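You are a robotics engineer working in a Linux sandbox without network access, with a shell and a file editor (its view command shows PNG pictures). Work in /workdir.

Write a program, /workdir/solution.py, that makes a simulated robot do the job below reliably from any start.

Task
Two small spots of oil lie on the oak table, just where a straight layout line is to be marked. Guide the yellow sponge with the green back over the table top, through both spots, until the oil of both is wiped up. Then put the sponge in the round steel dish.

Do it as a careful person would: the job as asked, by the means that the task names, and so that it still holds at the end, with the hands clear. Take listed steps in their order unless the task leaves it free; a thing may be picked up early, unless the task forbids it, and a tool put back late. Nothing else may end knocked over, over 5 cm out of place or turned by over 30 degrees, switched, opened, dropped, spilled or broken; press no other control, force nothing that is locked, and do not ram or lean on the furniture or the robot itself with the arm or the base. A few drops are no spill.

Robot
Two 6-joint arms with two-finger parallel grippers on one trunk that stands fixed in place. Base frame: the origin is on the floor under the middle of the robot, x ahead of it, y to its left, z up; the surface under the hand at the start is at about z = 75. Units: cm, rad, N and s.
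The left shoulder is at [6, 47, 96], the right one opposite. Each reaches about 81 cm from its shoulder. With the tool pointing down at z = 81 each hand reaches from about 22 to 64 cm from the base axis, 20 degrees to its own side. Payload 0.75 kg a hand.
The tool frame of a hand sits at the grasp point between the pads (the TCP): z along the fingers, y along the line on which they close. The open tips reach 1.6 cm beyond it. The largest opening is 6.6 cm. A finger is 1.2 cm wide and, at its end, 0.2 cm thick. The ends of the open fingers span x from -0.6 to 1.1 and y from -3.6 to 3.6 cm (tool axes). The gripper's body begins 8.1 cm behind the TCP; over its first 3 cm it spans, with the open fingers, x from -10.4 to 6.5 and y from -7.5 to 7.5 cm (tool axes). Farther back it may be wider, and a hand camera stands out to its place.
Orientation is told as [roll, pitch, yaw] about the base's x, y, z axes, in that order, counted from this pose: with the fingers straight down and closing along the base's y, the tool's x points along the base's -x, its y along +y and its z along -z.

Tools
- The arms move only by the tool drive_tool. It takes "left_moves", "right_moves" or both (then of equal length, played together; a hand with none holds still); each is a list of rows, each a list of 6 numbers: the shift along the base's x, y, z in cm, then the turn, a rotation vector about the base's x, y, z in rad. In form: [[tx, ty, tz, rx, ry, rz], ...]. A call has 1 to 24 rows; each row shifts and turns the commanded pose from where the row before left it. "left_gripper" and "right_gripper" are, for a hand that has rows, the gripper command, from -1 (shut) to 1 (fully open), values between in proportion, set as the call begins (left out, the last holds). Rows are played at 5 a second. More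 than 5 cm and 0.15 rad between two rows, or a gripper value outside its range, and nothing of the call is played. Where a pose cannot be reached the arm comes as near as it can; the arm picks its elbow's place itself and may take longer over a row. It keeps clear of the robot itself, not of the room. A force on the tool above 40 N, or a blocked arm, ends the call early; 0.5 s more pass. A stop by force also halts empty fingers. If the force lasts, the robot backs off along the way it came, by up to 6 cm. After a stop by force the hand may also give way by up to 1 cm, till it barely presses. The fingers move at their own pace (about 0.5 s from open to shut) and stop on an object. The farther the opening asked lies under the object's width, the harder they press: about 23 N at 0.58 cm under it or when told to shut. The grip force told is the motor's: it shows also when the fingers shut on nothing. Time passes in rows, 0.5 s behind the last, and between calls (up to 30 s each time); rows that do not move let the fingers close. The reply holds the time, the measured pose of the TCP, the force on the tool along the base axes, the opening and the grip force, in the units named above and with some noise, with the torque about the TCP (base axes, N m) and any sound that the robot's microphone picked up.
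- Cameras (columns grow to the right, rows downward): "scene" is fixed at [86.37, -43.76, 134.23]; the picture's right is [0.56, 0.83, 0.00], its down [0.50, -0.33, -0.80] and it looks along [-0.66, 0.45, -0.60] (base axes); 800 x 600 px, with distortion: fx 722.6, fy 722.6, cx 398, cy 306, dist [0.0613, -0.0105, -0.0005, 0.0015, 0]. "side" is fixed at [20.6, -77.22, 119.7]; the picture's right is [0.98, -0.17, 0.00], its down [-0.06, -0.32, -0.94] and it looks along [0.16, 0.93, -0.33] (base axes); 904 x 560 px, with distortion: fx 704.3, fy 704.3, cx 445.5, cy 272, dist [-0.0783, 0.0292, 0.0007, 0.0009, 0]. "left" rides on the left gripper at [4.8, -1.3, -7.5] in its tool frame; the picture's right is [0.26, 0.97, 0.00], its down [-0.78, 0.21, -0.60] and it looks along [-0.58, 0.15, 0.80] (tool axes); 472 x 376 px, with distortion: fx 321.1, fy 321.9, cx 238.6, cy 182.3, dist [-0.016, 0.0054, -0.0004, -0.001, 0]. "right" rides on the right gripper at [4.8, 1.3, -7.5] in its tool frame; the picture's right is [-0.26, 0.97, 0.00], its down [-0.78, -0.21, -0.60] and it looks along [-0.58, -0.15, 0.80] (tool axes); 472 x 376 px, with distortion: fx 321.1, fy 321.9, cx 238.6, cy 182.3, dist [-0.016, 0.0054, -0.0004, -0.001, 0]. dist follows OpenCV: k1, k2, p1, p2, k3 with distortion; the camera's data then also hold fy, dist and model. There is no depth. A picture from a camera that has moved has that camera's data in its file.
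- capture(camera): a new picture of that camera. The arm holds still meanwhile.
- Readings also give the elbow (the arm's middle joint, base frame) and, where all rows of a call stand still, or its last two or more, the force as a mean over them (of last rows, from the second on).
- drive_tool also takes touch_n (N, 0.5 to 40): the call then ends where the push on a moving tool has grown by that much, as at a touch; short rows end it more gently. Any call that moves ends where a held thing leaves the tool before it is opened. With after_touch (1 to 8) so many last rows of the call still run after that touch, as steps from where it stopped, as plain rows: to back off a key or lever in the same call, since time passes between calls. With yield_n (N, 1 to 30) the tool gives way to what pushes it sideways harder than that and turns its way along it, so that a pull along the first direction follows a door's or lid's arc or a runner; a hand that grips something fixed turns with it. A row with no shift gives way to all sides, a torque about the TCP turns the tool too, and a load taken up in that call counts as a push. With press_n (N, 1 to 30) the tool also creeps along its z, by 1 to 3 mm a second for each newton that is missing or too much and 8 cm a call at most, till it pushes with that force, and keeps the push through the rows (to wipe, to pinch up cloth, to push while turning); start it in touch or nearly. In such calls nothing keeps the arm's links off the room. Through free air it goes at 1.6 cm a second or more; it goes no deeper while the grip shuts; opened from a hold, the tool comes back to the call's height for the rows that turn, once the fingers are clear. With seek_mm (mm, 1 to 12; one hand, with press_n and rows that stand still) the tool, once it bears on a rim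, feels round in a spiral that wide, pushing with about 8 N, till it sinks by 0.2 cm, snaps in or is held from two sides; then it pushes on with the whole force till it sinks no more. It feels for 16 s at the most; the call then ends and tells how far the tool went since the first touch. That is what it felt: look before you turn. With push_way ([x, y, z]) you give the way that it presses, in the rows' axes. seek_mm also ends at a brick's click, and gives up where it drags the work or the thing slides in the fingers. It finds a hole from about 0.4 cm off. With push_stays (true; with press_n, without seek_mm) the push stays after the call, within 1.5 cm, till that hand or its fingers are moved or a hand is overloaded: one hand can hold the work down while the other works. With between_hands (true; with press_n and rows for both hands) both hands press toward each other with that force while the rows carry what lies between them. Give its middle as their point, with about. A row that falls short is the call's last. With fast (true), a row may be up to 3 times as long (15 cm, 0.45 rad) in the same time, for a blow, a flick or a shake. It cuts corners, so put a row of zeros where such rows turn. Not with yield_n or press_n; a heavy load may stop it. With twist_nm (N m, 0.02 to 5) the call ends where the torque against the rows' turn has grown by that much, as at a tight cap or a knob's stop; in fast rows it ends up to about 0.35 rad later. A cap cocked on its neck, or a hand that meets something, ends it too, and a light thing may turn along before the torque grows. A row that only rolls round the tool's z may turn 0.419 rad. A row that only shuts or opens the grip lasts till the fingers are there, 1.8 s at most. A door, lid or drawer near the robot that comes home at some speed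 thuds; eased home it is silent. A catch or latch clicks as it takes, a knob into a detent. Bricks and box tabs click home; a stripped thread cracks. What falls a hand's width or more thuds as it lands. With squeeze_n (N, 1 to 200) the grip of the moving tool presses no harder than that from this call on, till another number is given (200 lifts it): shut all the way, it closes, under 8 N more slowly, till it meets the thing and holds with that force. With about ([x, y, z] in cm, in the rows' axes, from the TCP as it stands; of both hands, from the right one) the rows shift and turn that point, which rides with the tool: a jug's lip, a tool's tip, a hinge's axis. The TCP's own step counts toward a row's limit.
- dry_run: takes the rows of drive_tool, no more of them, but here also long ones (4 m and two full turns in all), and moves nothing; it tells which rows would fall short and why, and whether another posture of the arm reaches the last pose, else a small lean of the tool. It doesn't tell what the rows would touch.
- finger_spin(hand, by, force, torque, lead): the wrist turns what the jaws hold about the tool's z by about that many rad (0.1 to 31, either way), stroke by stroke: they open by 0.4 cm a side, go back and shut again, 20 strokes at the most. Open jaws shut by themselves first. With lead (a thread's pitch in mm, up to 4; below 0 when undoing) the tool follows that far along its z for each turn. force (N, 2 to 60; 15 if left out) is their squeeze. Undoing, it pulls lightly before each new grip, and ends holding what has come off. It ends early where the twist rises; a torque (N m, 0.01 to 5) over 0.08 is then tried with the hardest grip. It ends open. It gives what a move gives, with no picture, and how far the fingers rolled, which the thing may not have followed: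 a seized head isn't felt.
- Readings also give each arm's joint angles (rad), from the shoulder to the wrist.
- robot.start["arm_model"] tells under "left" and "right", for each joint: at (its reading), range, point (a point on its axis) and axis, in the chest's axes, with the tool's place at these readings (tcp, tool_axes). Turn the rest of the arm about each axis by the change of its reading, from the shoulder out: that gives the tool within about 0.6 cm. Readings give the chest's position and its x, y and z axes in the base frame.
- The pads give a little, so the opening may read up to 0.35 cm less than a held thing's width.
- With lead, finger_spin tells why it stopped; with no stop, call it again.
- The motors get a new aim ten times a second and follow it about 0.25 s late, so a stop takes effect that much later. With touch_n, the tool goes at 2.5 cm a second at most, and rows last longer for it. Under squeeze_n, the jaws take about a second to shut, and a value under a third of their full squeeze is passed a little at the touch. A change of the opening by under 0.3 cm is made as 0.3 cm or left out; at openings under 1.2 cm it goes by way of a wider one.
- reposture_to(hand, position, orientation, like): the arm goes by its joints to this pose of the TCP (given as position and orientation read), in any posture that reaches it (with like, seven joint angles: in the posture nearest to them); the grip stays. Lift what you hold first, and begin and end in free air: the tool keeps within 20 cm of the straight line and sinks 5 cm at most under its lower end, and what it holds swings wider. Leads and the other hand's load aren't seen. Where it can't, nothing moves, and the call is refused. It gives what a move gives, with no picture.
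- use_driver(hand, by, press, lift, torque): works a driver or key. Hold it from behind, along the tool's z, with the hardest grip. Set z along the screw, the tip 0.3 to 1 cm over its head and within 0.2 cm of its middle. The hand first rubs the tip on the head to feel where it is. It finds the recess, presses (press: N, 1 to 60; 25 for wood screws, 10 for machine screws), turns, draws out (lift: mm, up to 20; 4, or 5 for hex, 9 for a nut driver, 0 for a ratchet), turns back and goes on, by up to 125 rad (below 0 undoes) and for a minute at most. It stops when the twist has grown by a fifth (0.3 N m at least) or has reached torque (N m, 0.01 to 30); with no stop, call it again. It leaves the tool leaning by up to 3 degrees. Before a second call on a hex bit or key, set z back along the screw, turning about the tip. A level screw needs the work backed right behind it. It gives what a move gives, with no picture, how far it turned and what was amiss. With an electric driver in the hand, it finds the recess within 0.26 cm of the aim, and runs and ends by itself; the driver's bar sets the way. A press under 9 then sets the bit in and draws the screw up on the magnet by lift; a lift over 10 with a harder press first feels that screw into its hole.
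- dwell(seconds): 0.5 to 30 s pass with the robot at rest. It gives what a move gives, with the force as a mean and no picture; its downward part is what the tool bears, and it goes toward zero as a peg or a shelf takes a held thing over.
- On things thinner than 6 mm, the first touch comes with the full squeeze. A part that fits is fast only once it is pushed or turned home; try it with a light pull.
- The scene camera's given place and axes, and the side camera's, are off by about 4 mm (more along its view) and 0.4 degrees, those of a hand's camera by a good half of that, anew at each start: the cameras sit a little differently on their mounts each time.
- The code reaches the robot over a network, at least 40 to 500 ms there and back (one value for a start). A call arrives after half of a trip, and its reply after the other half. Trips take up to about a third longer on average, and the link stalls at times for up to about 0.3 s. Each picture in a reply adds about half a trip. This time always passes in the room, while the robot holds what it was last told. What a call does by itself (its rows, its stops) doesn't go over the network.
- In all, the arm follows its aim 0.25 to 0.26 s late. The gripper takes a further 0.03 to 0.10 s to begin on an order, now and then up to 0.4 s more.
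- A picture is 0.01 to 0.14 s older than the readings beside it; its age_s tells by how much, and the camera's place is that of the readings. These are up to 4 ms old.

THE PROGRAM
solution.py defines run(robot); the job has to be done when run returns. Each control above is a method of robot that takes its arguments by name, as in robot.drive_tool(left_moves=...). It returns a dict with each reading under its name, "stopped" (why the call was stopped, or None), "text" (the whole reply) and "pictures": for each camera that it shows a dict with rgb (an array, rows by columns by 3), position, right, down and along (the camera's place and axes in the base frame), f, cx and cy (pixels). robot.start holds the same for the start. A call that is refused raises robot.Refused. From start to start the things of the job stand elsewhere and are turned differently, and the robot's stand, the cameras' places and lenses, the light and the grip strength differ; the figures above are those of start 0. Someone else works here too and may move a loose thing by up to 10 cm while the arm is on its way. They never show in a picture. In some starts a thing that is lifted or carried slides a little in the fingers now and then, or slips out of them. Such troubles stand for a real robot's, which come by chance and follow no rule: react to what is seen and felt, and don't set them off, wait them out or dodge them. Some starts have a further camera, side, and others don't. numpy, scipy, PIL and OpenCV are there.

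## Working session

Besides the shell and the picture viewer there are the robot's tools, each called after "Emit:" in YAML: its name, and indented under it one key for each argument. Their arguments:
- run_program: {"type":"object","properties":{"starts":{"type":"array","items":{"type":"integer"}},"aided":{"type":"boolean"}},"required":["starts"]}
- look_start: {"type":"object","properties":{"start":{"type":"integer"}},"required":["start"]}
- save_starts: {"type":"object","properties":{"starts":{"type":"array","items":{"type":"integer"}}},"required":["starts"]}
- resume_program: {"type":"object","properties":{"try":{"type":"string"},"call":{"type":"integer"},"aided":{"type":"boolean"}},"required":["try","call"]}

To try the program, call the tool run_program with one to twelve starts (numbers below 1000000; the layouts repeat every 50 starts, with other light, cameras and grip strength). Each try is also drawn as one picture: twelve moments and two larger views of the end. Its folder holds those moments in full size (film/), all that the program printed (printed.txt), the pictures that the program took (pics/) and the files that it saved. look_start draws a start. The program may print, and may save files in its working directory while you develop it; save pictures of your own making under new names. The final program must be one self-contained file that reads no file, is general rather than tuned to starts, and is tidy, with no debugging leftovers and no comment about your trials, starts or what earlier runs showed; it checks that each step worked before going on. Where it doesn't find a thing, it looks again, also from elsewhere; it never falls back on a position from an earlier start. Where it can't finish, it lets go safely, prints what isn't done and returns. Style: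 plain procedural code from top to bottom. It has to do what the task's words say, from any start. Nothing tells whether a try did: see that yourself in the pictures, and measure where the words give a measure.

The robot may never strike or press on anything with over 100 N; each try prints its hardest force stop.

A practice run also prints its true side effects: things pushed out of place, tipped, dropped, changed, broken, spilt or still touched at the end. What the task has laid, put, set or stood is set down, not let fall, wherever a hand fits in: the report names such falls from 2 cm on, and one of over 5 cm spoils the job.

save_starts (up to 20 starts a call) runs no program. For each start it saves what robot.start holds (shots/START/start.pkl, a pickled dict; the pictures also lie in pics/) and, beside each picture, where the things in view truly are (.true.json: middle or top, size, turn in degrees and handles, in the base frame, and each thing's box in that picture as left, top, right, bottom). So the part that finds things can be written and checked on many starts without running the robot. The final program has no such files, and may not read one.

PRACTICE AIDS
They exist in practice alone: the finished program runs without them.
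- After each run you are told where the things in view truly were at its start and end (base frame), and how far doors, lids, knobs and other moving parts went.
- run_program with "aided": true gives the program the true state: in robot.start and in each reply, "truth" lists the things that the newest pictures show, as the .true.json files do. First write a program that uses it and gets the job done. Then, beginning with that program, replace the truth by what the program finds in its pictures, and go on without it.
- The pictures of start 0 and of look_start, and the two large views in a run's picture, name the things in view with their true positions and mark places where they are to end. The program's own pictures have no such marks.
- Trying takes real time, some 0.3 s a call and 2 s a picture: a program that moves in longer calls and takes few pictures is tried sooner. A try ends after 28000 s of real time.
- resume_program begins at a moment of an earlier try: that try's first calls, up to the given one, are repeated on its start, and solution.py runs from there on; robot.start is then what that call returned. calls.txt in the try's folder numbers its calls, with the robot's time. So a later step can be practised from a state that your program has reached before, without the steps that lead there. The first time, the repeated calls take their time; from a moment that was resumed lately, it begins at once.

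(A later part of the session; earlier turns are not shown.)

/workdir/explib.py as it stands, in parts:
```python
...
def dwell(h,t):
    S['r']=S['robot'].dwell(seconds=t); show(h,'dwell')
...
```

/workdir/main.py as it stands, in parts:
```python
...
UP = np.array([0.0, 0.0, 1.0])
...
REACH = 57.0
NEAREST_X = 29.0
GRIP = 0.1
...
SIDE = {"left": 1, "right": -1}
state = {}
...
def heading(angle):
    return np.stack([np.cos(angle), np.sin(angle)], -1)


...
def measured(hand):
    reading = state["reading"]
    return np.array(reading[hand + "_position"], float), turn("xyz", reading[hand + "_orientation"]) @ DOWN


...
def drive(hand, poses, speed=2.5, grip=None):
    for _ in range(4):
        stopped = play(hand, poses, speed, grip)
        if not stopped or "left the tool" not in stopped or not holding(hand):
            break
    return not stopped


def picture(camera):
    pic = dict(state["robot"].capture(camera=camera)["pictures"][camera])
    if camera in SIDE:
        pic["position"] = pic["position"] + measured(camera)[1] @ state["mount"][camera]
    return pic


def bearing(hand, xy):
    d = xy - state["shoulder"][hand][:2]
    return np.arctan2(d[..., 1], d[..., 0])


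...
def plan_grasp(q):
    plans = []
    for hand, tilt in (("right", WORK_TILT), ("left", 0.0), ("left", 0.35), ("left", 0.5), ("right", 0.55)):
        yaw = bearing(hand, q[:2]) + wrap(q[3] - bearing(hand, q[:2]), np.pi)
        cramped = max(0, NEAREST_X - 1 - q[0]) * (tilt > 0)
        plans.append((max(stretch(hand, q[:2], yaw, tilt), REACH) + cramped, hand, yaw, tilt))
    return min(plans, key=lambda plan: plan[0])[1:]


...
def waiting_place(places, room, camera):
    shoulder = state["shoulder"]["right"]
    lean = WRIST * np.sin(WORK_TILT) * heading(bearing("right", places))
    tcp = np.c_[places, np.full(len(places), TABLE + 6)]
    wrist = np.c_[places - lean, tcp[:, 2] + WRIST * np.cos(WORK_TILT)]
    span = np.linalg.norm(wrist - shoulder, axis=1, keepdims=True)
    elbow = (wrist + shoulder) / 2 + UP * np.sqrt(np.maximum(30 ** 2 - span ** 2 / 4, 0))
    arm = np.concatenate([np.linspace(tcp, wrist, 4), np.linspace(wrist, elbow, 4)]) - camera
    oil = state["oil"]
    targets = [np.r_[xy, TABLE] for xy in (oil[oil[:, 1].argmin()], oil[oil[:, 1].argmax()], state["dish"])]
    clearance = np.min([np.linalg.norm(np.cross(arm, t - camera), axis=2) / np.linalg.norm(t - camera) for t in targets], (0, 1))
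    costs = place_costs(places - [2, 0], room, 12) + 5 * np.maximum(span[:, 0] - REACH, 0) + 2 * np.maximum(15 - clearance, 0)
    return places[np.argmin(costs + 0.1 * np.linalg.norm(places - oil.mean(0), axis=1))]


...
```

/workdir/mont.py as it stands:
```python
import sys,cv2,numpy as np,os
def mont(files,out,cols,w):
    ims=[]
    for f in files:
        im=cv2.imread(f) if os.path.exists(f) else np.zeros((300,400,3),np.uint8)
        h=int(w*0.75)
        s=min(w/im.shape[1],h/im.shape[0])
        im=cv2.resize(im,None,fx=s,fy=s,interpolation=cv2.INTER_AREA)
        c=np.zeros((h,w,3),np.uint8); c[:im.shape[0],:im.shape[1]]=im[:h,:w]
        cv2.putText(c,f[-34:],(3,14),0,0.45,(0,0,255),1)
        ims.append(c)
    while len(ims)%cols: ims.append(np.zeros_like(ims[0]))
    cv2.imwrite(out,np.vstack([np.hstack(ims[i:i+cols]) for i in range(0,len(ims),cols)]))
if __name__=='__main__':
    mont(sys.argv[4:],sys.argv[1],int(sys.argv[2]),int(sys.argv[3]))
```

```bash
cd /workdir && sed -i 's/^NEAREST_X = 29.0/NEAREST_X = 31.0/; s/max(0, NEAREST_X - 1 - q\[0\])/max(0, NEAREST_X - 3 - q[0])/; s/place_costs(places - \[2, 0\], room, 12)/place_costs(places, room, 12)/' main.py && cat main.py dev.py > solution.py
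```

```text
(no output)
```

Emit:
run_program:
  starts: [2,11,4]

```text
start 2: the program ran to its end; ended at 235 s after 124 calls; force stops 0; side effects: none; picture: runs/008_start2/film.png
truly, at the start (base frame, cm): sponge middle [40.7, 22.3, 76.6]; parts dish top [56.2, -3.6, 76.4], turned -1.0 degrees; steel parts dish middle [56.2, -3.6, 77.1], turned -1.0 degrees; hex key middle [54.5, 29.0, 75.2], turned -86.0 degrees; green practice cube middle [54.3, 39.7, 76.8], turned -88.0 degrees
truly, at the end (base frame, cm): sponge middle [56.7, -4.7, 78.0]; parts dish top [56.2, -3.6, 76.4], turned -1.0 degrees; turntable power switch middle [35.2, -60.0, 82.3], turned to 0.0 degrees (shut 0.0, open 60.0); blue practice cube middle [54.3, 43.5, 76.8], turned -90.0 degrees; red practice cube middle [54.3, 47.3, 76.8], turned -92.0 degrees; green practice cube middle [54.3, 39.7, 76.8], turned -88.0 degrees; cube tray middle [56.2, 43.5, 75.8], turned -90.0 degrees; black practice cube middle [58.1, 43.5, 76.8], turned -89.0 degrees; yellow practice cube middle [58.1, 47.3, 76.8], turned -91.0 degrees; turntable disc middle [49.5, -71.0, 82.2], turned to 0.0 degrees (shut 0.0, open 360.0); hex key middle [54.5, 29.0, 75.2], turned -86.0 degrees; thumb screw middle [57.5, 54.8, 76.4], turned -90.0 degrees; thumb screw middle [57.5, 58.4, 76.4], turned -90.0 degrees; thumb screw middle [57.5, 62.0, 76.4], turned -90.0 degrees
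truly, parts that move: yellow box stop release knob turns from 0 (shut) to 40 (open) degrees: -0 at the start, -0 to -0 on the way, -0 at the end; yellow box stop button slides from 0 (shut) to 5 (open) mm: -0 at the start, -0 to -0 on the way, -0 at the end; turntable power switch turns from 0 (shut) to 60 (open) degrees: 0 at the start, 0 to 0 on the way, 0 at the end; turntable disc turns from 0 (shut) to 360 (open) degrees: 0 at the start, 0 to 0 on the way, 0 at the end
ry right [40.9  6.9] 1.0 True height 4.9
   r t 159.0 p [40.69  7.36 78.21] err [-0.01  0.28  0.78] F [-3.3, -3.0, 5.2] w 3.53 7.8 
   r t 166.1 p [ 40.77 -15.57  77.78] err [-0.07  0.58  0.35] F [9.6, 10.9, -3.3] w 3.55 7.9 
   r t 173.1 p [40.89  6.96 78.09] err [ 0.19 -0.12  0.66] F [-13.5, -22.8, 4.2] w 3.53 7.8 
   r t 180.2 p [ 40.82 -15.45  77.73] err [-0.02  0.7   0.3 ] F [9.0, 11.5, -2.9] w 3.55 8.4 
   r t 182.3 p [ 40.46 -16.19  81.71] err [-0.38 -0.04 -0.72] F [-1.3, -0.8, -9.7] w 3.53 7.4 
   r t 184.8 p [ 51.39 -20.3   83.05] err [-0.09  0.5   0.62] F [-14.2, -7.8, 1.9] w 3.53 7.3 
carry right [ 51.7 -21. ] 0.52 True height 5.1
oil_left 0
   rim [56.24 -3.26] 120
find_dish [56.24 -3.26]
   r t 188.2 p [ 40.9  -15.94  82.2 ] err [ 0.06  0.21 -0.23] F [11.7, 9.8, -4.3] w 3.53 7.6 
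carry right [ 41.06 -16.35] 0.72 True height 4.3
   r t 190.8 p [ 41.12 -15.7   78.62] err [0.28 0.45 1.19] F [3.0, 2.3, 5.5] w 3.53 7.4 
   r t 197.8 p [40.98  6.9  78.04] err [ 0.28 -0.18  0.61] F [-13.4, -21.6, 4.0] w 3.55 8.1 
   r t 204.9 p [ 40.71 -15.47  77.74] err [-0.13  0.68  0.31] F [8.3, 12.0, -1.8] w 3.55 8.5 
   r t 207.1 p [ 40.46 -16.2   81.75] err [-0.38 -0.05 -0.68] F [-0.9, -0.5, -9.9] w 3.53 7.3 
   r t 209.6 p [ 51.44 -20.49  83.2 ] err [-0.04  0.31  0.77] F [-14.2, -8.1, 1.6] w 3.53 6.8 
carry right [ 51.7 -21. ] 0.52 True height 5.3
oil_left 0
film_change 0.0179
WIPE True
   rim [56.25 -3.26] 120
find_dish [56.25 -3.26]
   r t 212.5 p [ 51.06 -20.65  84.12] err [-0.42  0.15 -1.31] F [-1.4, 0.0, -9.2] w 3.53 7.1 
   r t 215.8 p [56.17 -2.92 85.9 ] err [0.14 0.15 0.47] F [-12.4, -11.9, 1.1] w 3.53 7.6 
carry right [56.25 -3.26] 0.72 True height 8.0
   rim [56.24 -3.28] 90
DISH_IN_PLACE True
   r t 219.7 p [56.09 -2.91 79.79] err [0.14 0.25 0.76] F [2.1, -0.2, 4.0] w 3.53 7.1 
   r t 221.4 p [56.21 -2.73 79.04] err [0.27 0.49 1.51] F [-0.7, -1.2, 9.2] w 3.57 7.9 
   r t 223.1 p [56.35 -2.59 78.76] err [0.41 0.63 2.23] F [-10.3, -9.7, 11.9] w 3.57 8.7 
SET_DOWN True
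PUT_IN_DISH True
   r t 225.3 p [56.4  -2.55 78.82] err [0.46 0.67 2.29] F [3.3, 3.5, -1.7] w 6.57 0.1 
   r t 228.7 p [56.91 -1.92 83.45] err [-0.02  0.17 -2.37] F [-12.7, -12.4, 3.5] w 6.57 0.0 
   r t 230.6 p [54.74 -3.84 88.42] err [ 0.06  0.23 -4.58] F [24.0, 21.8, -1.4] w 6.57 0.1 
   r t 234.1 p [ 30.29 -43.52 100.39] err [ 0.29  0.46 -1.6 ] F [10.8, 4.2, 2.2] w 6.57 0.1 
find_sponge (array([56.31, -4.93, 78.2 ,  0.56]), 0.59)
   rim [56.21 -3.32] 74
find_dish [56.21 -3.32]
Done.

start 11: the program ran to its end; ended at 137 s after 77 calls; force stops 0; side effects: none; picture: runs/008_start11/film.png
truly, at the start (base frame, cm): sponge middle [34.5, 8.6, 76.6]; parts dish top [46.3, -15.0, 76.4], turned -4.0 degrees; hex key middle [44.5, 24.0, 75.2], turned -86.0 degrees; steel parts dish middle [46.3, -15.0, 77.1], turned -4.0 degrees; green practice cube middle [44.3, 34.7, 76.8], turned -88.0 degrees; blue practice cube middle [44.3, 38.5, 76.8], turned -90.0 degrees; black practice cube middle [48.1, 38.5, 76.8], turned -89.0 degrees; cube tray middle [46.2, 38.5, 75.8], turned -90.0 degrees; red practice cube middle [44.3, 42.3, 76.8], turned -92.0 degrees
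truly, at the end (base frame, cm): sponge middle [46.8, -14.3, 78.0]; parts dish top [46.3, -15.0, 76.4], turned -4.0 degrees; red practice cube middle [44.3, 42.3, 76.8], turned -92.0 degrees; blue practice cube middle [44.3, 38.5, 76.8], turned -90.0 degrees; green practice cube middle [44.3, 34.7, 76.8], turned -88.0 degrees; yellow practice cube middle [48.1, 42.3, 76.8], turned -91.0 degrees; black practice cube middle [48.1, 38.5, 76.8], turned -89.0 degrees; cube tray middle [46.2, 38.5, 75.8], turned -90.0 degrees; thumb screw middle [47.5, 49.8, 76.4], turned -90.0 degrees; thumb screw middle [47.5, 53.4, 76.4], turned -90.0 degrees; thumb screw middle [47.5, 57.0, 76.4], turned -90.0 degrees; hex key middle [44.5, 24.0, 75.2], turned -86.0 degrees; yellow box stop release knob middle [63.5, 39.7, 87.4], turned to -0.0 degrees (shut 0.0, open 40.0); turntable disc middle [39.5, -76.0, 82.2], turned to 0.0 degrees (shut 0.0, open 360.0); yellow stop box middle [63.5, 40.4, 82.3], turned -90.0 degrees; steel parts dish middle [46.3, -15.0, 77.1], turned -4.0 degrees
truly, parts that move: yellow box stop release knob turns from 0 (shut) to 40 (open) degrees: -0 at the start, -0 to -0 on the way, -0 at the end; yellow box stop button slides from 0 (shut) to 5 (open) mm: -0 at the start, -0 to -0 on the way, -0 at the end; laptop enter key slides from 0 (shut) to 1 (open) mm: -0 at the start, -0 to -0 on the way, -0 at the end; turntable disc turns from 0 (shut) to 360 (open) degrees: 0 at the start, 0 to 0 on the way, 0 at the end
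 True height 2.6
   r t 63.9 p [31.11  1.77 77.79] err [ 0.18 -0.03  0.58] F [1.2, 1.5, 6.8] w 3.84 6.8 
   r t 70.8 p [ 31.44 -21.5   77.39] err [-0.01  0.39  0.18] F [8.6, 10.7, -2.5] w 3.84 7.7 
   r t 77.9 p [31.14  1.33 77.48] err [ 0.21 -0.47  0.27] F [-7.1, -16.8, 7.0] w 3.84 7.4 
   r t 84.9 p [ 31.39 -21.54  77.41] err [-0.06  0.35  0.2 ] F [7.9, 10.7, -2.1] w 3.84 7.7 
   r t 86.8 p [ 30.83 -22.43  81.47] err [-0.62 -0.54 -0.74] F [-0.7, 0.4, -11.6] w 3.81 7.2 
   r t 89.6 p [ 43.5  -32.03  82.38] err [-0.5  -0.09  0.17] F [-10.6, -4.2, 1.6] w 3.81 6.7 
carry right [ 43.3 -31.5] 0.39 True height 4.7
oil_left 0
   rim [ 45.75 -14.44] 78
find_dish [ 45.75 -14.44]
   r t 92.7 p [ 31.34 -22.19  81.68] err [-0.11 -0.3  -0.53] F [9.0, 8.8, -6.6] w 3.81 7.2 
carry right [ 30.74 -21.45] 0.8 True height 4.0
   r t 95.0 p [ 31.59 -21.87  77.91] err [0.14 0.02 0.7 ] F [3.3, -0.6, 7.6] w 3.84 7.2 
   r t 102.0 p [31.17  1.32 77.5 ] err [ 0.24 -0.48  0.29] F [-7.0, -16.4, 6.5] w 3.84 7.3 
   r t 108.9 p [ 31.48 -21.48  77.48] err [0.03 0.41 0.27] F [7.9, 10.5, -2.1] w 3.84 7.3 
   r t 110.9 p [ 30.85 -22.39  81.44] err [-0.6  -0.5  -0.77] F [-0.9, -1.0, -11.5] w 3.81 6.6 
   r t 113.6 p [ 43.51 -32.1   82.4 ] err [-0.49 -0.16  0.19] F [-11.7, -2.8, 2.5] w 3.81 6.4 
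carry right [ 43.3 -31.5] 0.39 True height 4.7
oil_left 0
film_change 0.0125
WIPE True
   rim [ 45.75 -14.44] 78
find_dish [ 45.75 -14.44]
   r t 115.7 p [ 43.25 -32.17  84.14] err [-0.75 -0.23 -1.07] F [-2.0, 0.0, -10.0] w 3.81 6.5 
   r t 118.7 p [ 46.24 -15.2   85.21] err [-0.21 -0.32  0.  ] F [-12.6, -10.4, 0.8] w 3.81 6.9 
carry right [ 45.75 -14.44] 0.69 True height 7.5
   rim [ 45.79 -14.46] 44
DISH_IN_PLACE True
   r t 121.9 p [ 46.66 -14.77  79.34] err [ 0.08 -0.09  0.53] F [2.8, 1.3, 6.1] w 3.81 6.9 
   r t 124.0 p [ 46.85 -14.61  78.66] err [0.44 0.22 1.35] F [-0.5, -1.3, 13.2] w 3.84 8.6 
   r t 125.5 p [ 46.97 -14.43  78.44] err [0.56 0.4  2.08] F [-3.9, -3.7, 18.9] w 3.87 9.9 
SET_DOWN True
PUT_IN_DISH True
   r t 127.4 p [ 46.95 -14.26  78.62] err [0.54 0.57 2.26] F [2.7, 2.8, 0.9] w 6.59 0.0 
   r t 131.8 p [ 46.85 -14.31  83.45] err [-0.65 -0.49 -2.17] F [0.6, -1.9, -9.9] w 6.59 0.0 
   r t 133.5 p [ 45.2  -15.56  91.61] err [ 0.05  0.14 -1.39] F [12.7, 10.1, -3.9] w 6.59 0.0 
   r t 136.3 p [ 30.3  -43.79 102.12] err [0.3  0.22 0.12] F [12.1, 3.2, 2.7] w 6.59 0.1 
find_sponge (array([ 47.25, -13.27,  78.2 ,   0.7 ]), 0.57)
   rim [ 45.81 -14.4 ] 45
find_dish [ 45.81 -14.4 ]
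Done.

start 4: the program ran to its end; ended at 154 s after 80 calls; force stops 0; side effects: none; picture: runs/008_start4/film.png
truly, at the start (base frame, cm): sponge middle [36.7, 1.9, 76.6]; parts dish top [46.3, -16.9, 76.4], turned -178.0 degrees; hex key middle [44.5, 19.0, 75.2], turned -86.0 degrees; steel parts dish middle [46.3, -16.9, 77.1], turned -178.0 degrees; green practice cube middle [44.3, 29.7, 76.8], turned -88.0 degrees; blue practice cube middle [44.3, 33.5, 76.8], turned -90.0 degrees; black practice cube middle [48.1, 33.5, 76.8], turned -89.0 degrees; cube tray middle [46.2, 33.5, 75.8], turned -90.0 degrees; red practice cube middle [44.3, 37.3, 76.8], turned -92.0 degrees; yellow practice cube middle [48.1, 37.3, 76.8], turned -91.0 degrees
truly, at the end (base frame, cm): sponge middle [46.9, -17.0, 78.0]; parts dish top [46.3, -16.9, 76.4], turned -178.0 degrees; red practice cube middle [44.3, 37.3, 76.8], turned -92.0 degrees; blue practice cube middle [44.3, 33.5, 76.8], turned -90.0 degrees; thumb screw middle [47.5, 44.8, 76.4], turned -90.0 degrees; thumb screw middle [47.5, 48.4, 76.4], turned -90.0 degrees; yellow practice cube middle [48.1, 37.3, 76.8], turned -91.0 degrees; thumb screw middle [47.5, 52.0, 76.4], turned -90.0 degrees; green practice cube middle [44.3, 29.7, 76.8], turned -88.0 degrees; black practice cube middle [48.1, 33.5, 76.8], turned -89.0 degrees; cube tray middle [46.2, 33.5, 75.8], turned -90.0 degrees; hex key middle [44.5, 19.0, 75.2], turned -86.0 degrees; yellow stop box middle [63.5, 35.4, 82.3], turned -90.0 degrees; steel parts dish middle [46.3, -16.9, 77.1], turned -178.0 degrees
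truly, parts that move: yellow box stop release knob turns from 0 (shut) to 40 (open) degrees: -0 at the start, -0 to -0 on the way, -0 at the end; yellow box stop button slides from 0 (shut) to 5 (open) mm: -0 at the start, -0 to -0 on the way, -0 at the end
  -3.97 81.52] err [ 0.13 -0.07 -0.78] F [10.4, 17.0, -6.5] w 3.56 7.6 
carry right [30.83 -3.61] 1.05 True height 3.7
   r t 86.0 p [31.87 -3.5  78.61] err [0.4  0.4  1.31] F [1.6, 0.5, 5.6] w 3.56 7.0 
   r t 93.4 p [ 31.91 -27.24  77.97] err [-0.09  0.45  0.67] F [8.5, 9.2, -8.8] w 3.56 7.6 
   r t 100.5 p [31.54 -3.96 78.24] err [ 0.07 -0.06  0.94] F [-8.3, -13.1, 4.2] w 3.56 7.6 
   r t 102.6 p [31.23 -4.38 81.18] err [-0.24 -0.48 -1.12] F [0.6, 1.1, -10.3] w 3.56 8.1 
   r t 104.9 p [36.46  4.07 83.01] err [-0.14  0.16  0.71] F [-12.4, -20.1, 1.6] w 3.56 7.2 
carry right [35.95  4.2 ] 1.04 True height 5.2
oil_left 0
film_change 0.0293
   rim [ 46.53 -17.4 ] 107
find_dish [ 46.53 -17.4 ]
   r t 108.0 p [31.48 -4.06 81.63] err [ 0.01 -0.16 -0.67] F [10.1, 16.2, -7.4] w 3.56 7.4 
carry right [30.83 -3.61] 1.05 True height 3.8
   r t 110.6 p [31.76 -3.5  78.78] err [0.29 0.4  1.48] F [1.9, 3.1, 6.2] w 3.56 8.0 
   r t 117.7 p [ 31.93 -27.12  77.94] err [-0.07  0.57  0.64] F [9.6, 10.2, -7.8] w 3.6 8.4 
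   r t 124.9 p [31.56 -3.94 78.33] err [ 0.09 -0.04  1.03] F [-9.5, -14.0, 4.2] w 3.56 7.5 
   r t 127.0 p [31.24 -4.35 81.28] err [-0.23 -0.45 -1.02] F [-1.5, -1.8, -9.8] w 3.56 7.1 
   r t 129.2 p [36.46  4.18 83.12] err [-0.14  0.27  0.82] F [-12.3, -19.9, 1.7] w 3.56 7.5 
carry right [35.95  4.2 ] 1.04 True height 5.3
oil_left 0
film_change 0.0074
WIPE True
   rim [ 46.53 -17.4 ] 108
find_dish [ 46.53 -17.4 ]
   r t 132.2 p [36.43  3.76 83.56] err [-0.17 -0.15 -1.74] F [-2.7, -4.3, -8.3] w 3.56 7.4 
   r t 136.0 p [ 46.93 -17.51  84.47] err [-0.37  0.29 -0.83] F [14.0, 9.7, -5.8] w 3.56 8.0 
carry right [ 46.53 -17.4 ] 0.63 True height 6.7
   rim [ 46.6  -17.47] 65
DISH_IN_PLACE True
   r t 139.7 p [ 47.6  -17.45  80.3 ] err [0.08 0.53 1.4 ] F [2.3, 2.6, 6.2] w 3.56 7.8 
   r t 141.3 p [ 47.43 -17.57  79.19] err [0.18 0.55 1.79] F [3.9, 3.5, 8.7] w 3.6 7.9 
   r t 143.0 p [ 47.63 -17.46  78.64] err [0.38 0.66 2.24] F [-0.9, -0.4, 12.7] w 3.63 9.5 
SET_DOWN True
PUT_IN_DISH True
   r t 144.7 p [ 47.48 -17.58  78.17] err [0.23 0.54 1.77] F [1.5, 1.6, 10.2] w 6.6 0.2 
   r t 149.0 p [ 47.5  -17.33  84.04] err [-0.55 -0.15 -1.13] F [-0.5, -0.9, -9.7] w 6.6 0.0 
   r t 150.9 p [ 45.77 -18.49  92.58] err [ 0.16  0.42 -0.42] F [15.8, 9.9, -3.8] w 6.6 0.1 
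   r t 153.6 p [ 30.28 -43.42 102.93] err [0.28 0.59 0.94] F [13.1, 3.3, 3.9] w 6.6 0.0 
find_sponge (array([ 46.49, -16.95,  78.21,   0.79]), 1.26)
   rim [ 46.56 -17.42] 79
find_dish [ 46.56 -17.42]
Done.
```

View /workdir/runs/008_start2/film.png

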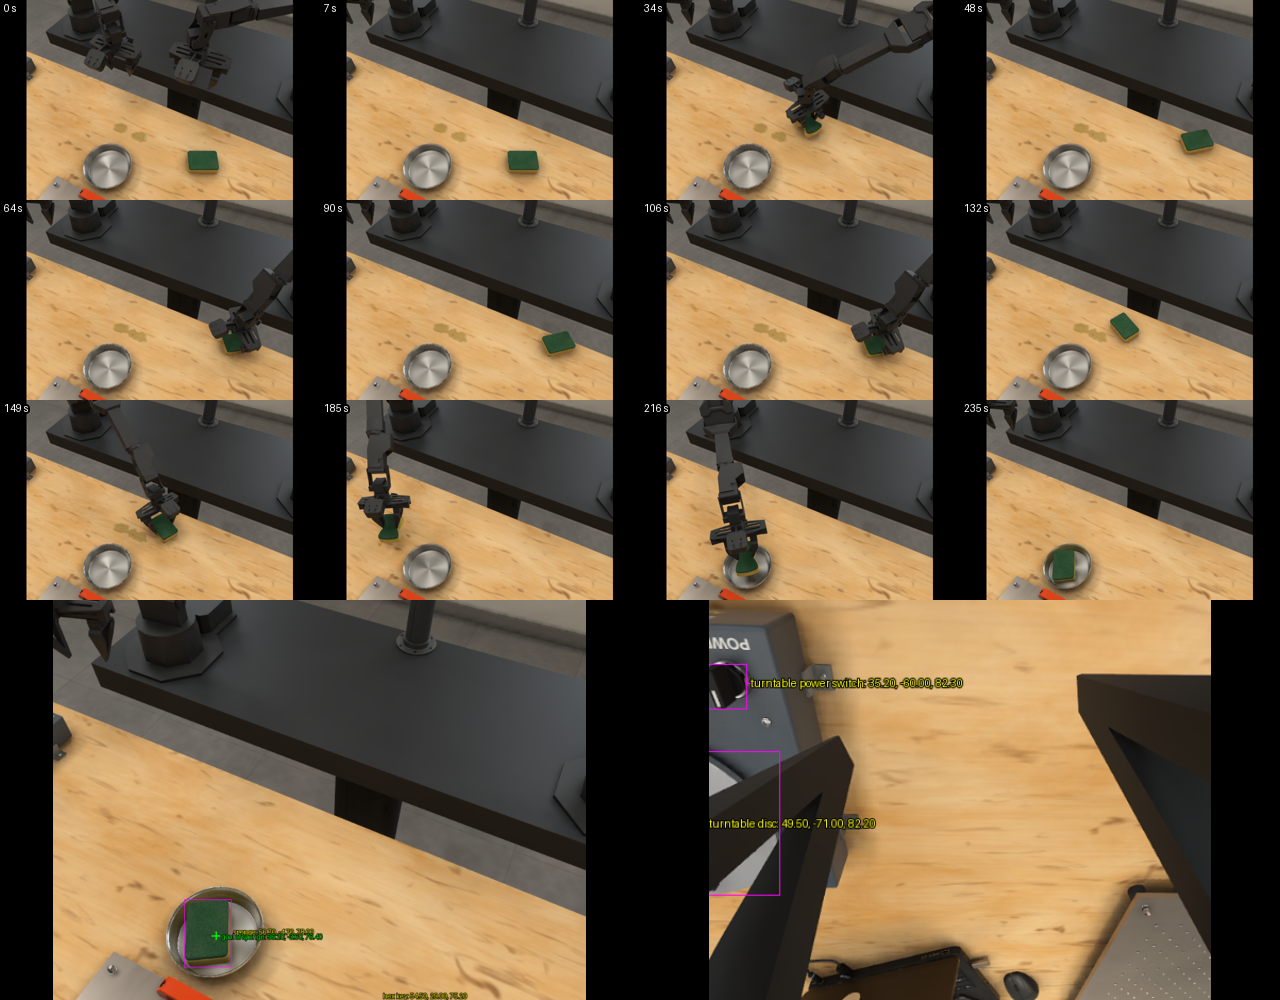

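```bash
cd /workdir && head -n 84 runs/008_start2/printed.txt | cut -c1-170
```

```text
   l t 2.8 p [ 29.82  43.81 102.42] err [-0.18 -0.21  0.43] F [11.5, -2.7, 1.7] w 6.59 0.0 
   r t 5.7 p [ 30.23 -43.85 102.27] err [0.23 0.13 0.28] F [10.8, 3.0, 2.4] w 6.59 0.1 
find_oil (array([ 38.8 , -10.95]), array([42.85,  1.5 ]))
find_sponge (array([40.63, 22.42, 78.2 ,  2.05]), 0.19)
   rim [56.24 -3.26] 120
find_dish [56.24 -3.26]
plan left yaw -1.09 tilt 0.00 stretch 42.5
   l t 9.4 p [37.73 24.19 92.26] err [-0.33  0.44  0.49] F [-8.7, 8.6, 0.8] w 6.59 0.1 
   l t 11.7 p [40.09 22.23 85.03] err [-0.41  0.21  0.26] F [-9.0, 6.1, 3.9] w 6.59 0.0 
   sight [40.55 22.38 78.18] [-63.   -0.5   1.2] misfit 0.18 tips [-0.39 -3.58  4.66] [-0.38  2.91  5.86]
   l t 14.2 p [40.   21.6  82.28] err [0.04 0.29 0.63] F [2.8, -2.0, 5.1] w 6.59 0.0 
   sight [40.63 22.45 78.16] [-62.9  -0.4   1.2] misfit 0.19 tips [ 0.19 -3.97  1.88] [0.16 2.51 3.17]
   l t 17.0 p [39.91 21.51 79.97] err [-0.17 -0.05  0.73] F [0.7, -1.7, 6.4] w 6.59 0.0 
   sight [40.7  22.45 78.14] [-62.8  -0.2   1. ] misfit 0.26 tips [ 0.16 -4.11 -0.38] [0.19 2.37 0.85]
   l t 22.3 p [41.13 22.8  77.5 ] err [-0.54  0.22  0.4 ] F [-10.7, 6.4, 4.7] w 6.59 0.1 
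   sight [41.2  22.59 78.25] [-65.3  -0.8   0.9] misfit 0.35 tips [-0.4  -3.28 -2.34] [-0.71  3.32 -2.35]
   l t 24.4 p [41.26 22.76 77.58] err [0. 0. 0.] F [0.5, -1.5, 1.7] w 3.57 8.1 STOP stopped in row 2 (left hand): the held thing left the tool; the commanded pose is now 
   l t 26.0 p [41.25 22.76 77.59] err [-0.01  0.    0.01] F [1.1, -1.5, 0.7] w 3.57 8.1 
GRASP True {'shift': [0.07, 0.03], 'ahead': 0.13, 'floor': 77.59, 'spare': 0.85, 'yaw': -1.14, 'tilt': 0.0}
   l t 27.9 p [40.93 22.96 80.87] err [-0.33  0.2  -1.22] F [1.0, -1.0, -8.3] w 3.57 7.5 
   l t 31.2 p [33.24  6.62 82.45] err [0.31 0.17 0.36] F [-8.8, 14.2, 1.6] w 3.57 7.6 
carry left [32.8  6.3] -2.04 True height 4.9
   l t 33.7 p [33.19  6.31 79.22] err [ 0.45 -0.04  0.53] F [-1.2, 3.3, 4.4] w 3.57 7.7 
   l t 35.4 p [33.1   6.37 77.86] err [ 0.44 -0.11  0.67] F [1.6, -1.8, 4.5] w 3.57 7.6 
SET_DOWN True
HAND_OVER True
   l t 37.6 p [33.06  6.37 77.84] err [ 0.4  -0.11  0.65] F [3.9, -6.2, 0.2] w 6.55 0.1 
   l t 41.5 p [33.24  6.12 82.98] err [-0.2   0.33 -1.86] F [-0.1, -1.9, -9.5] w 6.55 0.0 
   l t 43.4 p [31.97  7.96 91.48] err [ 0.19 -0.32 -1.52] F [10.3, -13.5, -4.2] w 6.55 0.1 
   l t 47.5 p [ 30.31  43.35 102.28] err [ 0.31 -0.67  0.29] F [9.9, -3.2, -0.2] w 6.55 0.0 
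find_sponge (array([28.43, 29.86, 78.2 ,  2.27]), 0.36)
   rim [56.24 -3.26] 120
find_dish [56.24 -3.26]
plan left yaw -0.87 tilt 0.00 stretch 28.2
   l t 51.0 p [26.05 30.99 92.91] err [ 0.04 -0.26  1.14] F [0.6, 0.3, 7.4] w 6.55 0.0 
   l t 53.3 p [28.45 29.13 85.78] err [ 0.06 -0.3   1.01] F [-0.3, -0.7, 5.3] w 6.55 0.1 
   sight [28.3  29.82 78.18] [-49.8   0.7   1.3] misfit 0.27 tips [ 0.21 -3.31  5.36] [0.22 3.16 6.7 ]
   l t 56.0 p [27.72 28.88 81.56] err [ 0.25 -0.09  0.69] F [-1.8, 4.2, 4.8] w 6.55 0.1 
   sight [28.41 29.93 78.17] [-50.   -0.2   1.1] misfit 0.22 tips [ 0.01 -4.17  1.15] [-0.01  2.29  2.47]
   l t 58.5 p [27.98 28.97 80.  ] err [ 0.18 -0.34  0.81] F [-0.3, -1.9, 7.3] w 6.55 0.0 
   sight [28.46 29.97 78.2 ] [-49.9  -0.    1. ] misfit 0.24 tips [ 0.13 -3.97 -0.4 ] [0.14 2.51 0.84]
   l t 63.5 p [29.02 30.52 77.76] err [-0.03 -0.04  0.69] F [-7.9, 4.0, 5.5] w 6.55 0.6 
   sight [29.12 30.4  78.24] [-52.9  -0.6   0.7] misfit 0.31 tips [-0.32 -3.32 -2.07] [-0.67  3.27 -2.08]
   l t 65.6 p [29.14 30.49 77.78] err [0. 0. 0.] F [-2.3, 2.6, 0.2] w 3.51 8.4 STOP stopped in row 2 (left hand): the held thing left the tool; the commanded pose is now 
   l t 67.1 p [29.15 30.48 77.79] err [ 0.01 -0.01  0.01] F [-1.4, 1.2, 0.2] w 3.51 8.4 
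GRASP True {'shift': [0.04, 0.11], 'ahead': 0.05, 'floor': 77.79, 'spare': 1.12, 'yaw': -0.92, 'tilt': 0.0}
   l t 69.0 p [28.92 30.59 81.65] err [-0.22  0.1  -0.64] F [1.9, -0.9, -10.4] w 3.46 7.6 
   l t 73.0 p [33.16  6.68 82.07] err [ 0.3   0.23 -0.22] F [-4.8, 6.4, 1.6] w 3.46 8.0 
carry left [32.8  6.3] -2.04 True height 4.3
   l t 75.4 p [32.99  6.33 78.98] err [0.31 0.01 0.09] F [1.5, -1.1, 5.6] w 3.46 7.5 
   l t 77.2 p [33.01  6.21 77.84] err [ 0.34 -0.24  0.45] F [1.5, -2.1, 7.6] w 3.49 7.5 
SET_DOWN True
HAND_OVER True
   l t 79.8 p [32.99  6.22 77.83] err [ 0.32 -0.23  0.44] F [3.8, -6.0, -0.4] w 6.59 0.1 
   l t 83.7 p [33.1   6.   82.48] err [-0.27  0.36 -2.35] F [-0.2, -0.6, -8.3] w 6.59 0.1 
   l t 85.6 p [31.84  7.84 91.25] err [ 0.12 -0.3  -1.75] F [9.3, -13.3, -3.5] w 6.59 0.1 
   l t 89.8 p [ 30.48  43.67 101.85] err [ 0.48 -0.35 -0.14] F [10.7, -2.9, 0.8] w 6.59 0.1 
find_sponge (array([29.05, 30.55, 78.2 ,  2.31]), 0.32)
   rim [56.24 -3.26] 120
find_dish [56.24 -3.26]
plan left yaw -0.83 tilt 0.00 stretch 28.3
   l t 93.1 p [26.86 31.34 92.15] err [ 0.27 -0.53  0.38] F [0.5, -0.5, 5.9] w 6.59 0.0 
   l t 95.4 p [29.05 29.9  85.21] err [ 0.02 -0.22  0.44] F [-5.9, 5.4, 4.2] w 6.59 0.1 
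   sight [28.95 30.53 78.18] [-47.6   0.3   1.2] misfit 0.24 tips [ 0.12 -3.34  4.79] [0.15 3.12 6.13]
   l t 97.9 p [28.67 29.42 81.98] err [ 0.46 -0.17  0.53] F [1.2, 0.0, 6.3] w 6.59 0.0 
   sight [29.01 30.62 78.18] [-47.7  -0.1   1. ] misfit 0.19 tips [ 0.33 -4.05  1.59] [0.31 2.43 2.85]
   l t 100.6 p [28.62 29.65 79.73] err [ 0.4  -0.41  0.38] F [-0.4, -1.8, 6.2] w 6.59 0.0 
   sight [29.08 30.65 78.19] [-47.6  -0.1   0.9] misfit 0.25 tips [ 0.11 -3.97 -0.66] [0.12 2.51 0.58]
   l t 105.6 p [29.55 31.25 77.79] err [ 0.12 -0.09  0.29] F [-6.6, 3.9, 6.9] w 6.59 0.2 
   sight [29.68 31.08 78.24] [-50.7  -0.6   0.7] misfit 0.30 tips [-0.35 -3.3  -2.05] [-0.74  3.29 -2.04]
   l t 108.0 p [29.63 31.23 77.79] err [0. 0. 0.] F [-1.9, 1.4, -0.4] w 3.49 8.8 STOP stopped in row 1 (left hand): the held thing left the tool; the commanded pose is no
   l t 109.5 p [29.64 31.23 77.8 ] err [0.01 0.   0.01] F [-2.2, 2.0, -0.2] w 3.49 8.1 
GRASP True {'shift': [0.03, 0.1], 'ahead': 0.14, 'floor': 77.8, 'spare': 1.15, 'yaw': -0.89, 'tilt': 0.0}
   l t 111.5 p [29.25 31.35 81.66] err [-0.38  0.12 -0.64] F [0.3, -0.3, -10.9] w 3.46 7.5 
   l t 115.4 p [32.99  7.   81.98] err [ 0.09  0.47 -0.32] F [-8.7, 13.4, 1.7] w 3.46 8.2 
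carry left [32.8  6.3] -2.04 True height 4.2
   l t 117.8 p [32.83  6.65 78.69] err [-0.01  0.41 -0.21] F [-7.1, 10.9, 3.7] w 3.46 7.1 
   l t 119.6 p [32.98  6.41 77.64] err [0.08 0.13 0.24] F [-5.3, 9.1, 8.0] w 3.51 8.5 
SET_DOWN True
HAND_OVER True
   l t 122.1 p [32.98  6.39 77.64] err [0.08 0.11 0.24] F [3.9, -6.7, -0.5] w 6.59 0.1 
   l t 125.9 p [33.04  6.33 82.36] err [-0.33  0.52 -2.28] F [1.0, -0.8, -9.1] w 6.59 0.0 
   l t 127.8 p [31.74  8.26 91.5 ] err [ 0.03 -0.05 -1.5 ] F [9.4, -16.3, -2.8] w 6.59 0.1 
   l t 131.9 p [ 30.52  43.79 101.71] err [ 0.52 -0.23 -0.28] F [10.9, -1.8, 1.3] w 6.59 0.0 
```

```bash
cd /workdir && sed -n 18,32p runs/008_start2/calls.txt; cat main.py dev.py > solution.py; cat >> solution.py <<'E'


def run(robot):
    state.update(robot=robot, reading=robot.start, fixed=["scene"], mount={"left": np.zeros(3), "right": np.zeros(3)})
    state["shoulder"] = {"left": np.array([6, 47, 96.]), "right": np.array([6, -47, 96.])}
    state["aim"] = {hand: measured(hand) for hand in SIDE}
    hand = "left"
    p, R = state["aim"][hand]
    state["aim"][hand] = p - [0.44, -0.11, 0.67], R
    def tr():
        r = robot.capture(camera=hand)
        print([(t["centre"], t["top_z"]) for t in r["truth"] if t["name"] == "sponge"], np.degrees(state["reading"]["left_orientation"]))
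    tr()
    drive(hand, [], grip=1); tr()
    position = measured(hand)[0] + np.r_[0.7 * heading(bearing(hand, p[:2])), 2.0]
    drive(hand, [(position, R)], speed=0.6); tr()
    for k in range(1, 6):
        drive(hand, [(position + k * UP, R)], speed=0.6); tr()
    picture("scene")
E
```

```text
18 31.2 s drive_tool
19 31.4 s capture
20 33.7 s drive_tool
21 35.4 s drive_tool
22 37.6 s drive_tool
23 41.5 s drive_tool
24 43.4 s drive_tool
25 47.5 s drive_tool
26 47.8 s capture
27 48.1 s capture
28 48.5 s capture
29 51.0 s drive_tool
30 53.3 s drive_tool
31 53.5 s capture
32 56.0 s drive_tool
```

Emit:
resume_program:
  try: "008_start2"
  call: 21
  aided: true

```text
start 2: the program ran to its end; ended at 50 s after 16 calls; force stops 0; side effects: sponge is still touched; sponge was laid on the spill, not wiped over it; picture: runs/009_start2/film.png
truly, at the start (base frame, cm): sponge middle [40.7, 22.3, 76.6]; parts dish top [56.2, -3.6, 76.4], turned -1.0 degrees; steel parts dish middle [56.2, -3.6, 77.1], turned -1.0 degrees; hex key middle [54.5, 29.0, 75.2], turned -86.0 degrees; green practice cube middle [54.3, 39.7, 76.8], turned -88.0 degrees
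truly, at the end (base frame, cm): sponge middle [32.4, 6.2, 79.1]; parts dish top [56.2, -3.6, 76.4], turned -1.0 degrees; steel parts dish middle [56.2, -3.6, 77.1], turned -1.0 degrees; turntable power switch middle [35.2, -60.0, 82.3], turned to 0.0 degrees (shut 0.0, open 60.0); hex key middle [54.5, 29.0, 75.2], turned -86.0 degrees; turntable disc middle [49.5, -71.0, 82.2], turned to 0.0 degrees (shut 0.0, open 360.0); green practice cube middle [54.3, 39.7, 76.8], turned -88.0 degrees; blue practice cube middle [54.3, 43.5, 76.8], turned -90.0 degrees; cube tray middle [56.2, 43.5, 75.8], turned -90.0 degrees
truly, parts that move: yellow box stop release knob turns from 0 (shut) to 40 (open) degrees: -0 at the start, -0 to -0 on the way, -0 at the end; yellow box stop button slides from 0 (shut) to 5 (open) mm: -0 at the start, -0 to -0 on the way, -0 at the end; turntable power switch turns from 0 (shut) to 60 (open) degrees: 0 at the start, 0 to 0 on the way, 0 at the end; turntable disc turns from 0 (shut) to 360 (open) degrees: 0 at the start, 0 to 0 on the way, 0 at the end
[([33.0, 6.0, 76.8], 78.5)] [  -0.8    -1.32 -116.6 ]
   l t 37.9 p [33.07  6.37 77.84] err [ 0.39 -0.11  0.64] F [3.2, -6.3, 0.5] w 6.55 0.1 
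[([32.9, 6.0, 76.6], 78.2)] [  -0.92   -1.43 -116.71]
   l t 40.4 p [33.26  6.11 79.08] err [-0.2   0.32 -0.76] F [-5.3, 7.4, -2.3] w 6.55 0.1 
[([33.1, 5.8, 77.0], 78.9)] [  -2.12   -0.8  -116.77]
   l t 42.2 p [33.2   6.22 79.36] err [-0.26  0.43 -1.48] F [-1.8, 2.0, -6.3] w 6.55 0.0 
[([32.9, 5.9, 76.7], 78.4)] [  -2.81   -0.4  -116.83]
   l t 44.1 p [33.08  6.4  80.08] err [-0.38  0.61 -1.76] F [0.2, -2.0, -8.1] w 6.55 0.2 
[([32.8, 6.1, 76.9], 78.8)] [  -3.32   -0.23 -116.83]
   l t 46.0 p [33.18  6.29 81.01] err [-0.28  0.5  -1.83] F [2.1, -4.1, -8.2] w 6.55 0.1 
[([32.6, 6.2, 77.4], 79.8)] [  -3.32   -0.23 -116.83]
   l t 47.8 p [33.23  6.23 82.07] err [-0.23  0.44 -1.77] F [-0.5, 0.9, -8.9] w 6.55 0.2 
[([32.3, 6.2, 78.1], 80.9)] [  -3.38   -0.23 -116.88]
   l t 49.7 p [33.2   6.27 82.93] err [-0.26  0.48 -1.91] F [0.3, -2.2, -7.7] w 6.55 0.1 
[([32.3, 6.2, 79.0], 81.8)] [  -3.32   -0.23 -116.77]
```

```bash
cd /workdir && ls runs/009_start2/pics/*.png | head -20; python3 mont.py view/a.png 4 472 runs/009_start2/pics/*left.png; python3 -c "
import cv2,glob
f=sorted(glob.glob('runs/009_start2/pics/*scene.png'))[-1]
im=cv2.imread(f); cv2.imwrite('view/b.png',cv2.resize(im[200:460,320:620],None,fx=3,fy=3,interpolation=cv2.INTER_CUBIC))"
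```

```text
runs/009_start2/pics/029_left.png
runs/009_start2/pics/031_left.png
runs/009_start2/pics/034_left.png
runs/009_start2/pics/036_left.png
runs/009_start2/pics/038_left.png
runs/009_start2/pics/041_left.png
runs/009_start2/pics/043_left.png
runs/009_start2/pics/045_left.png
runs/009_start2/pics/046_scene.png
```

View /workdir/view/a.png

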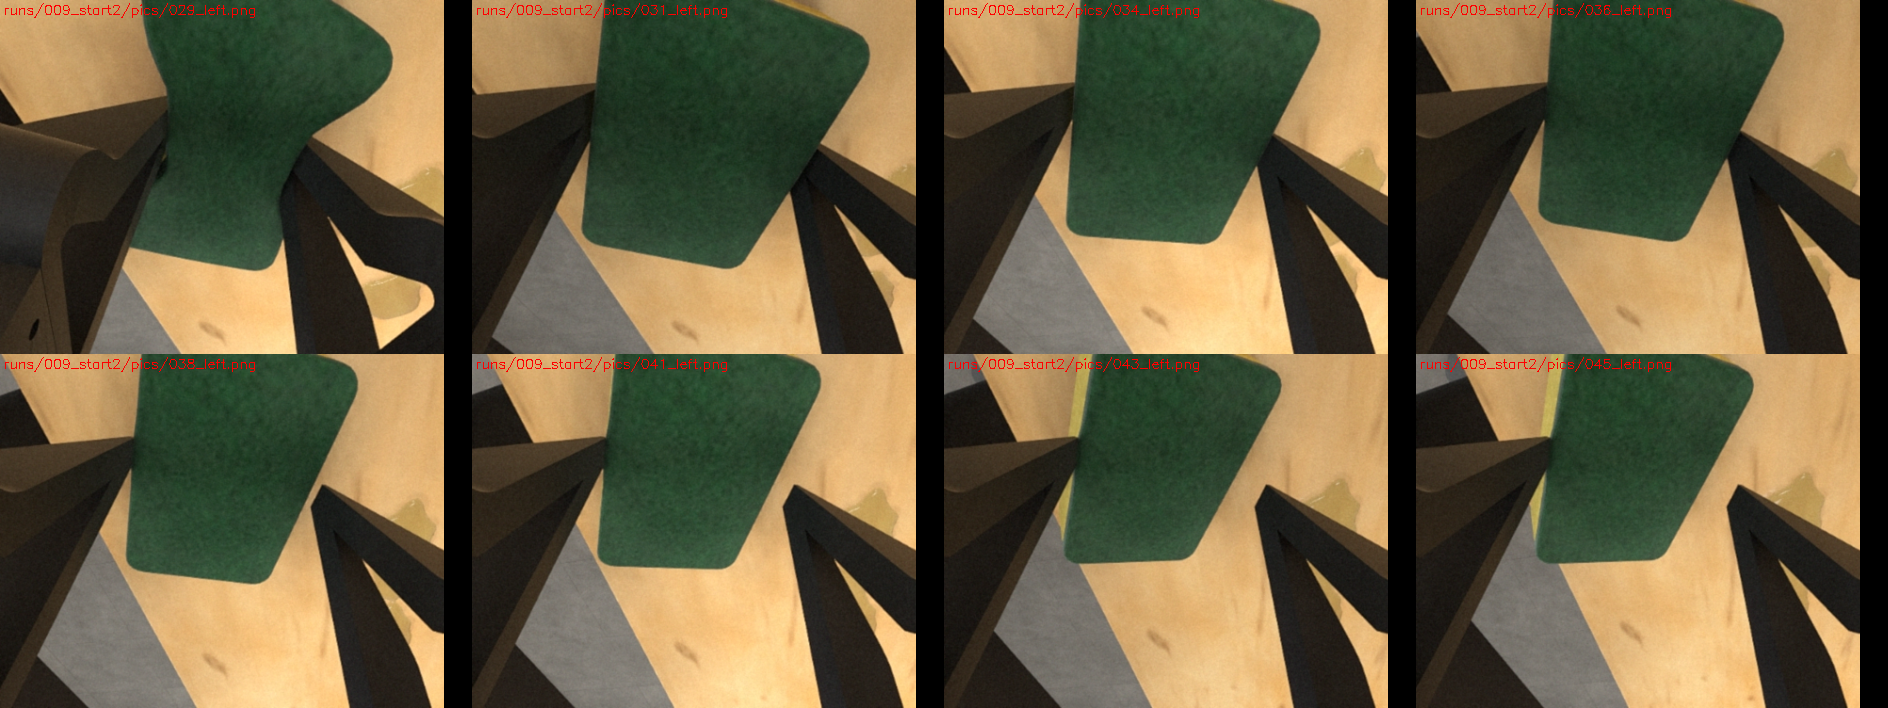

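View /workdir/view/b.png

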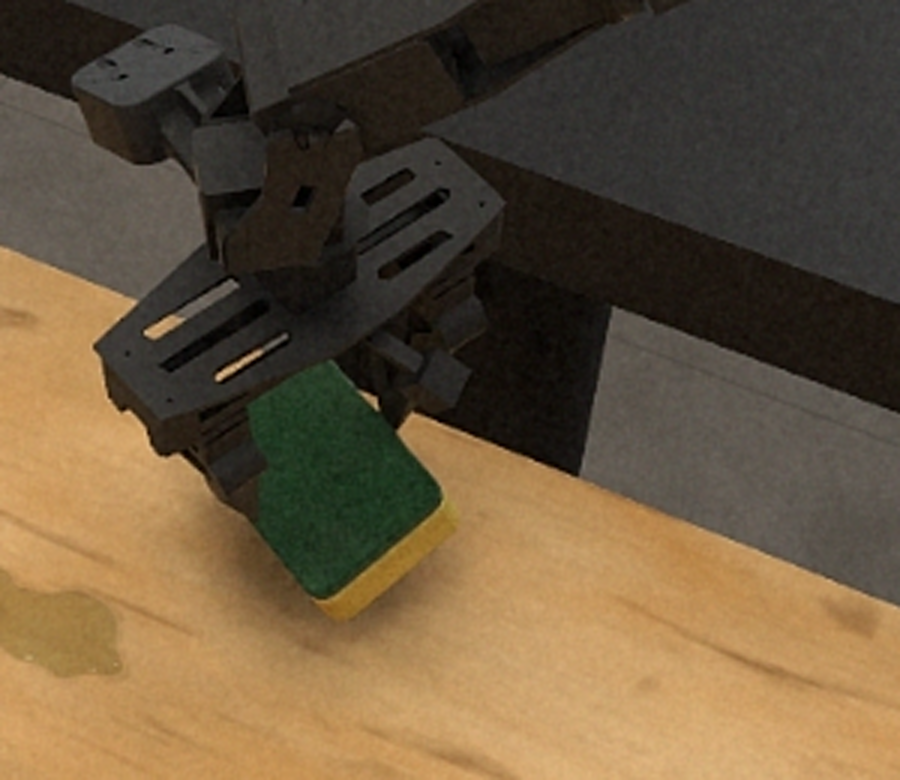

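```bash
cd /workdir && cat > exp_head.py <<'E'


def setup(robot, hand, err):
    state.update(robot=robot, reading=robot.start, fixed=["scene"], mount={"left": np.zeros(3), "right": np.zeros(3)})
    state["shoulder"] = {"left": np.array([6, 47, 96.]), "right": np.array([6, -47, 96.])}
    state["aim"] = {h: measured(h) for h in SIDE}
    p, R = state["aim"][hand]
    state["aim"][hand] = p - err, R
    return p, R


def tr(hand):
    r = state["robot"].capture(camera=hand)
    t = [t for t in r["truth"] if t["name"] == "sponge"]
    print("TRUTH", [(t["centre"], t["top_z"]) for t in t])
    return t[0] if t else None
E
cat main.py dev.py exp_head.py > solution.py; cat >> solution.py <<'E'


def run(robot):
    hand = "left"
    p, R = setup(robot, hand, [0.44, -0.11, 0.67])
    drive(hand, [], grip=1)
    position = measured(hand)[0] + np.r_[0.7 * heading(bearing(hand, p[:2])), 2.0]
    drive(hand, [(position, R), (position + 4 * UP, R)], speed=0.6); tr(hand)
    for k in range(4):
        robot.dwell(seconds=3); tr(hand)
E
```

```text
(no output)
```

Emit:
resume_program:
  try: "008_start2"
  call: 21
  aided: true

```text
start 2: the program ran to its end; ended at 58 s after 11 calls; force stops 0; side effects: sponge is still touched; sponge was laid on the spill, not wiped over it; picture: runs/010_start2/film.png
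truly, at the start (base frame, cm): sponge middle [40.7, 22.3, 76.6]; parts dish top [56.2, -3.6, 76.4], turned -1.0 degrees; steel parts dish middle [56.2, -3.6, 77.1], turned -1.0 degrees; hex key middle [54.5, 29.0, 75.2], turned -86.0 degrees; green practice cube middle [54.3, 39.7, 76.8], turned -88.0 degrees
truly, at the end (base frame, cm): sponge middle [32.6, 5.8, 78.5]; parts dish top [56.2, -3.6, 76.4], turned -1.0 degrees; steel parts dish middle [56.2, -3.6, 77.1], turned -1.0 degrees; turntable power switch middle [35.2, -60.0, 82.3], turned to 0.0 degrees (shut 0.0, open 60.0); hex key middle [54.5, 29.0, 75.2], turned -86.0 degrees; turntable disc middle [49.5, -71.0, 82.2], turned to 0.0 degrees (shut 0.0, open 360.0); green practice cube middle [54.3, 39.7, 76.8], turned -88.0 degrees; blue practice cube middle [54.3, 43.5, 76.8], turned -90.0 degrees; cube tray middle [56.2, 43.5, 75.8], turned -90.0 degrees
truly, parts that move: turntable power switch turns from 0 (shut) to 60 (open) degrees: 0 at the start, 0 to 0 on the way, 0 at the end; turntable disc turns from 0 (shut) to 360 (open) degrees: 0 at the start, 0 to 0 on the way, 0 at the end
   l t 37.5 p [33.08  6.37 77.85] err [ 0.4  -0.11  0.65] F [3.8, -5.4, 0.8] w 6.55 0.0 
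   l t 41.1 p [33.27  6.18 81.9 ] err [-0.2   0.39 -1.95] F [0.8, -0.6, -8.3] w 6.55 0.1 
TRUTH [([32.4, 6.1, 78.0], 80.8)]
TRUTH [([32.5, 6.0, 78.2], 80.9)]
TRUTH [([32.5, 5.9, 78.3], 81.1)]
TRUTH [([32.6, 5.9, 78.4], 81.2)]
TRUTH [([32.6, 5.8, 78.5], 81.3)]
```

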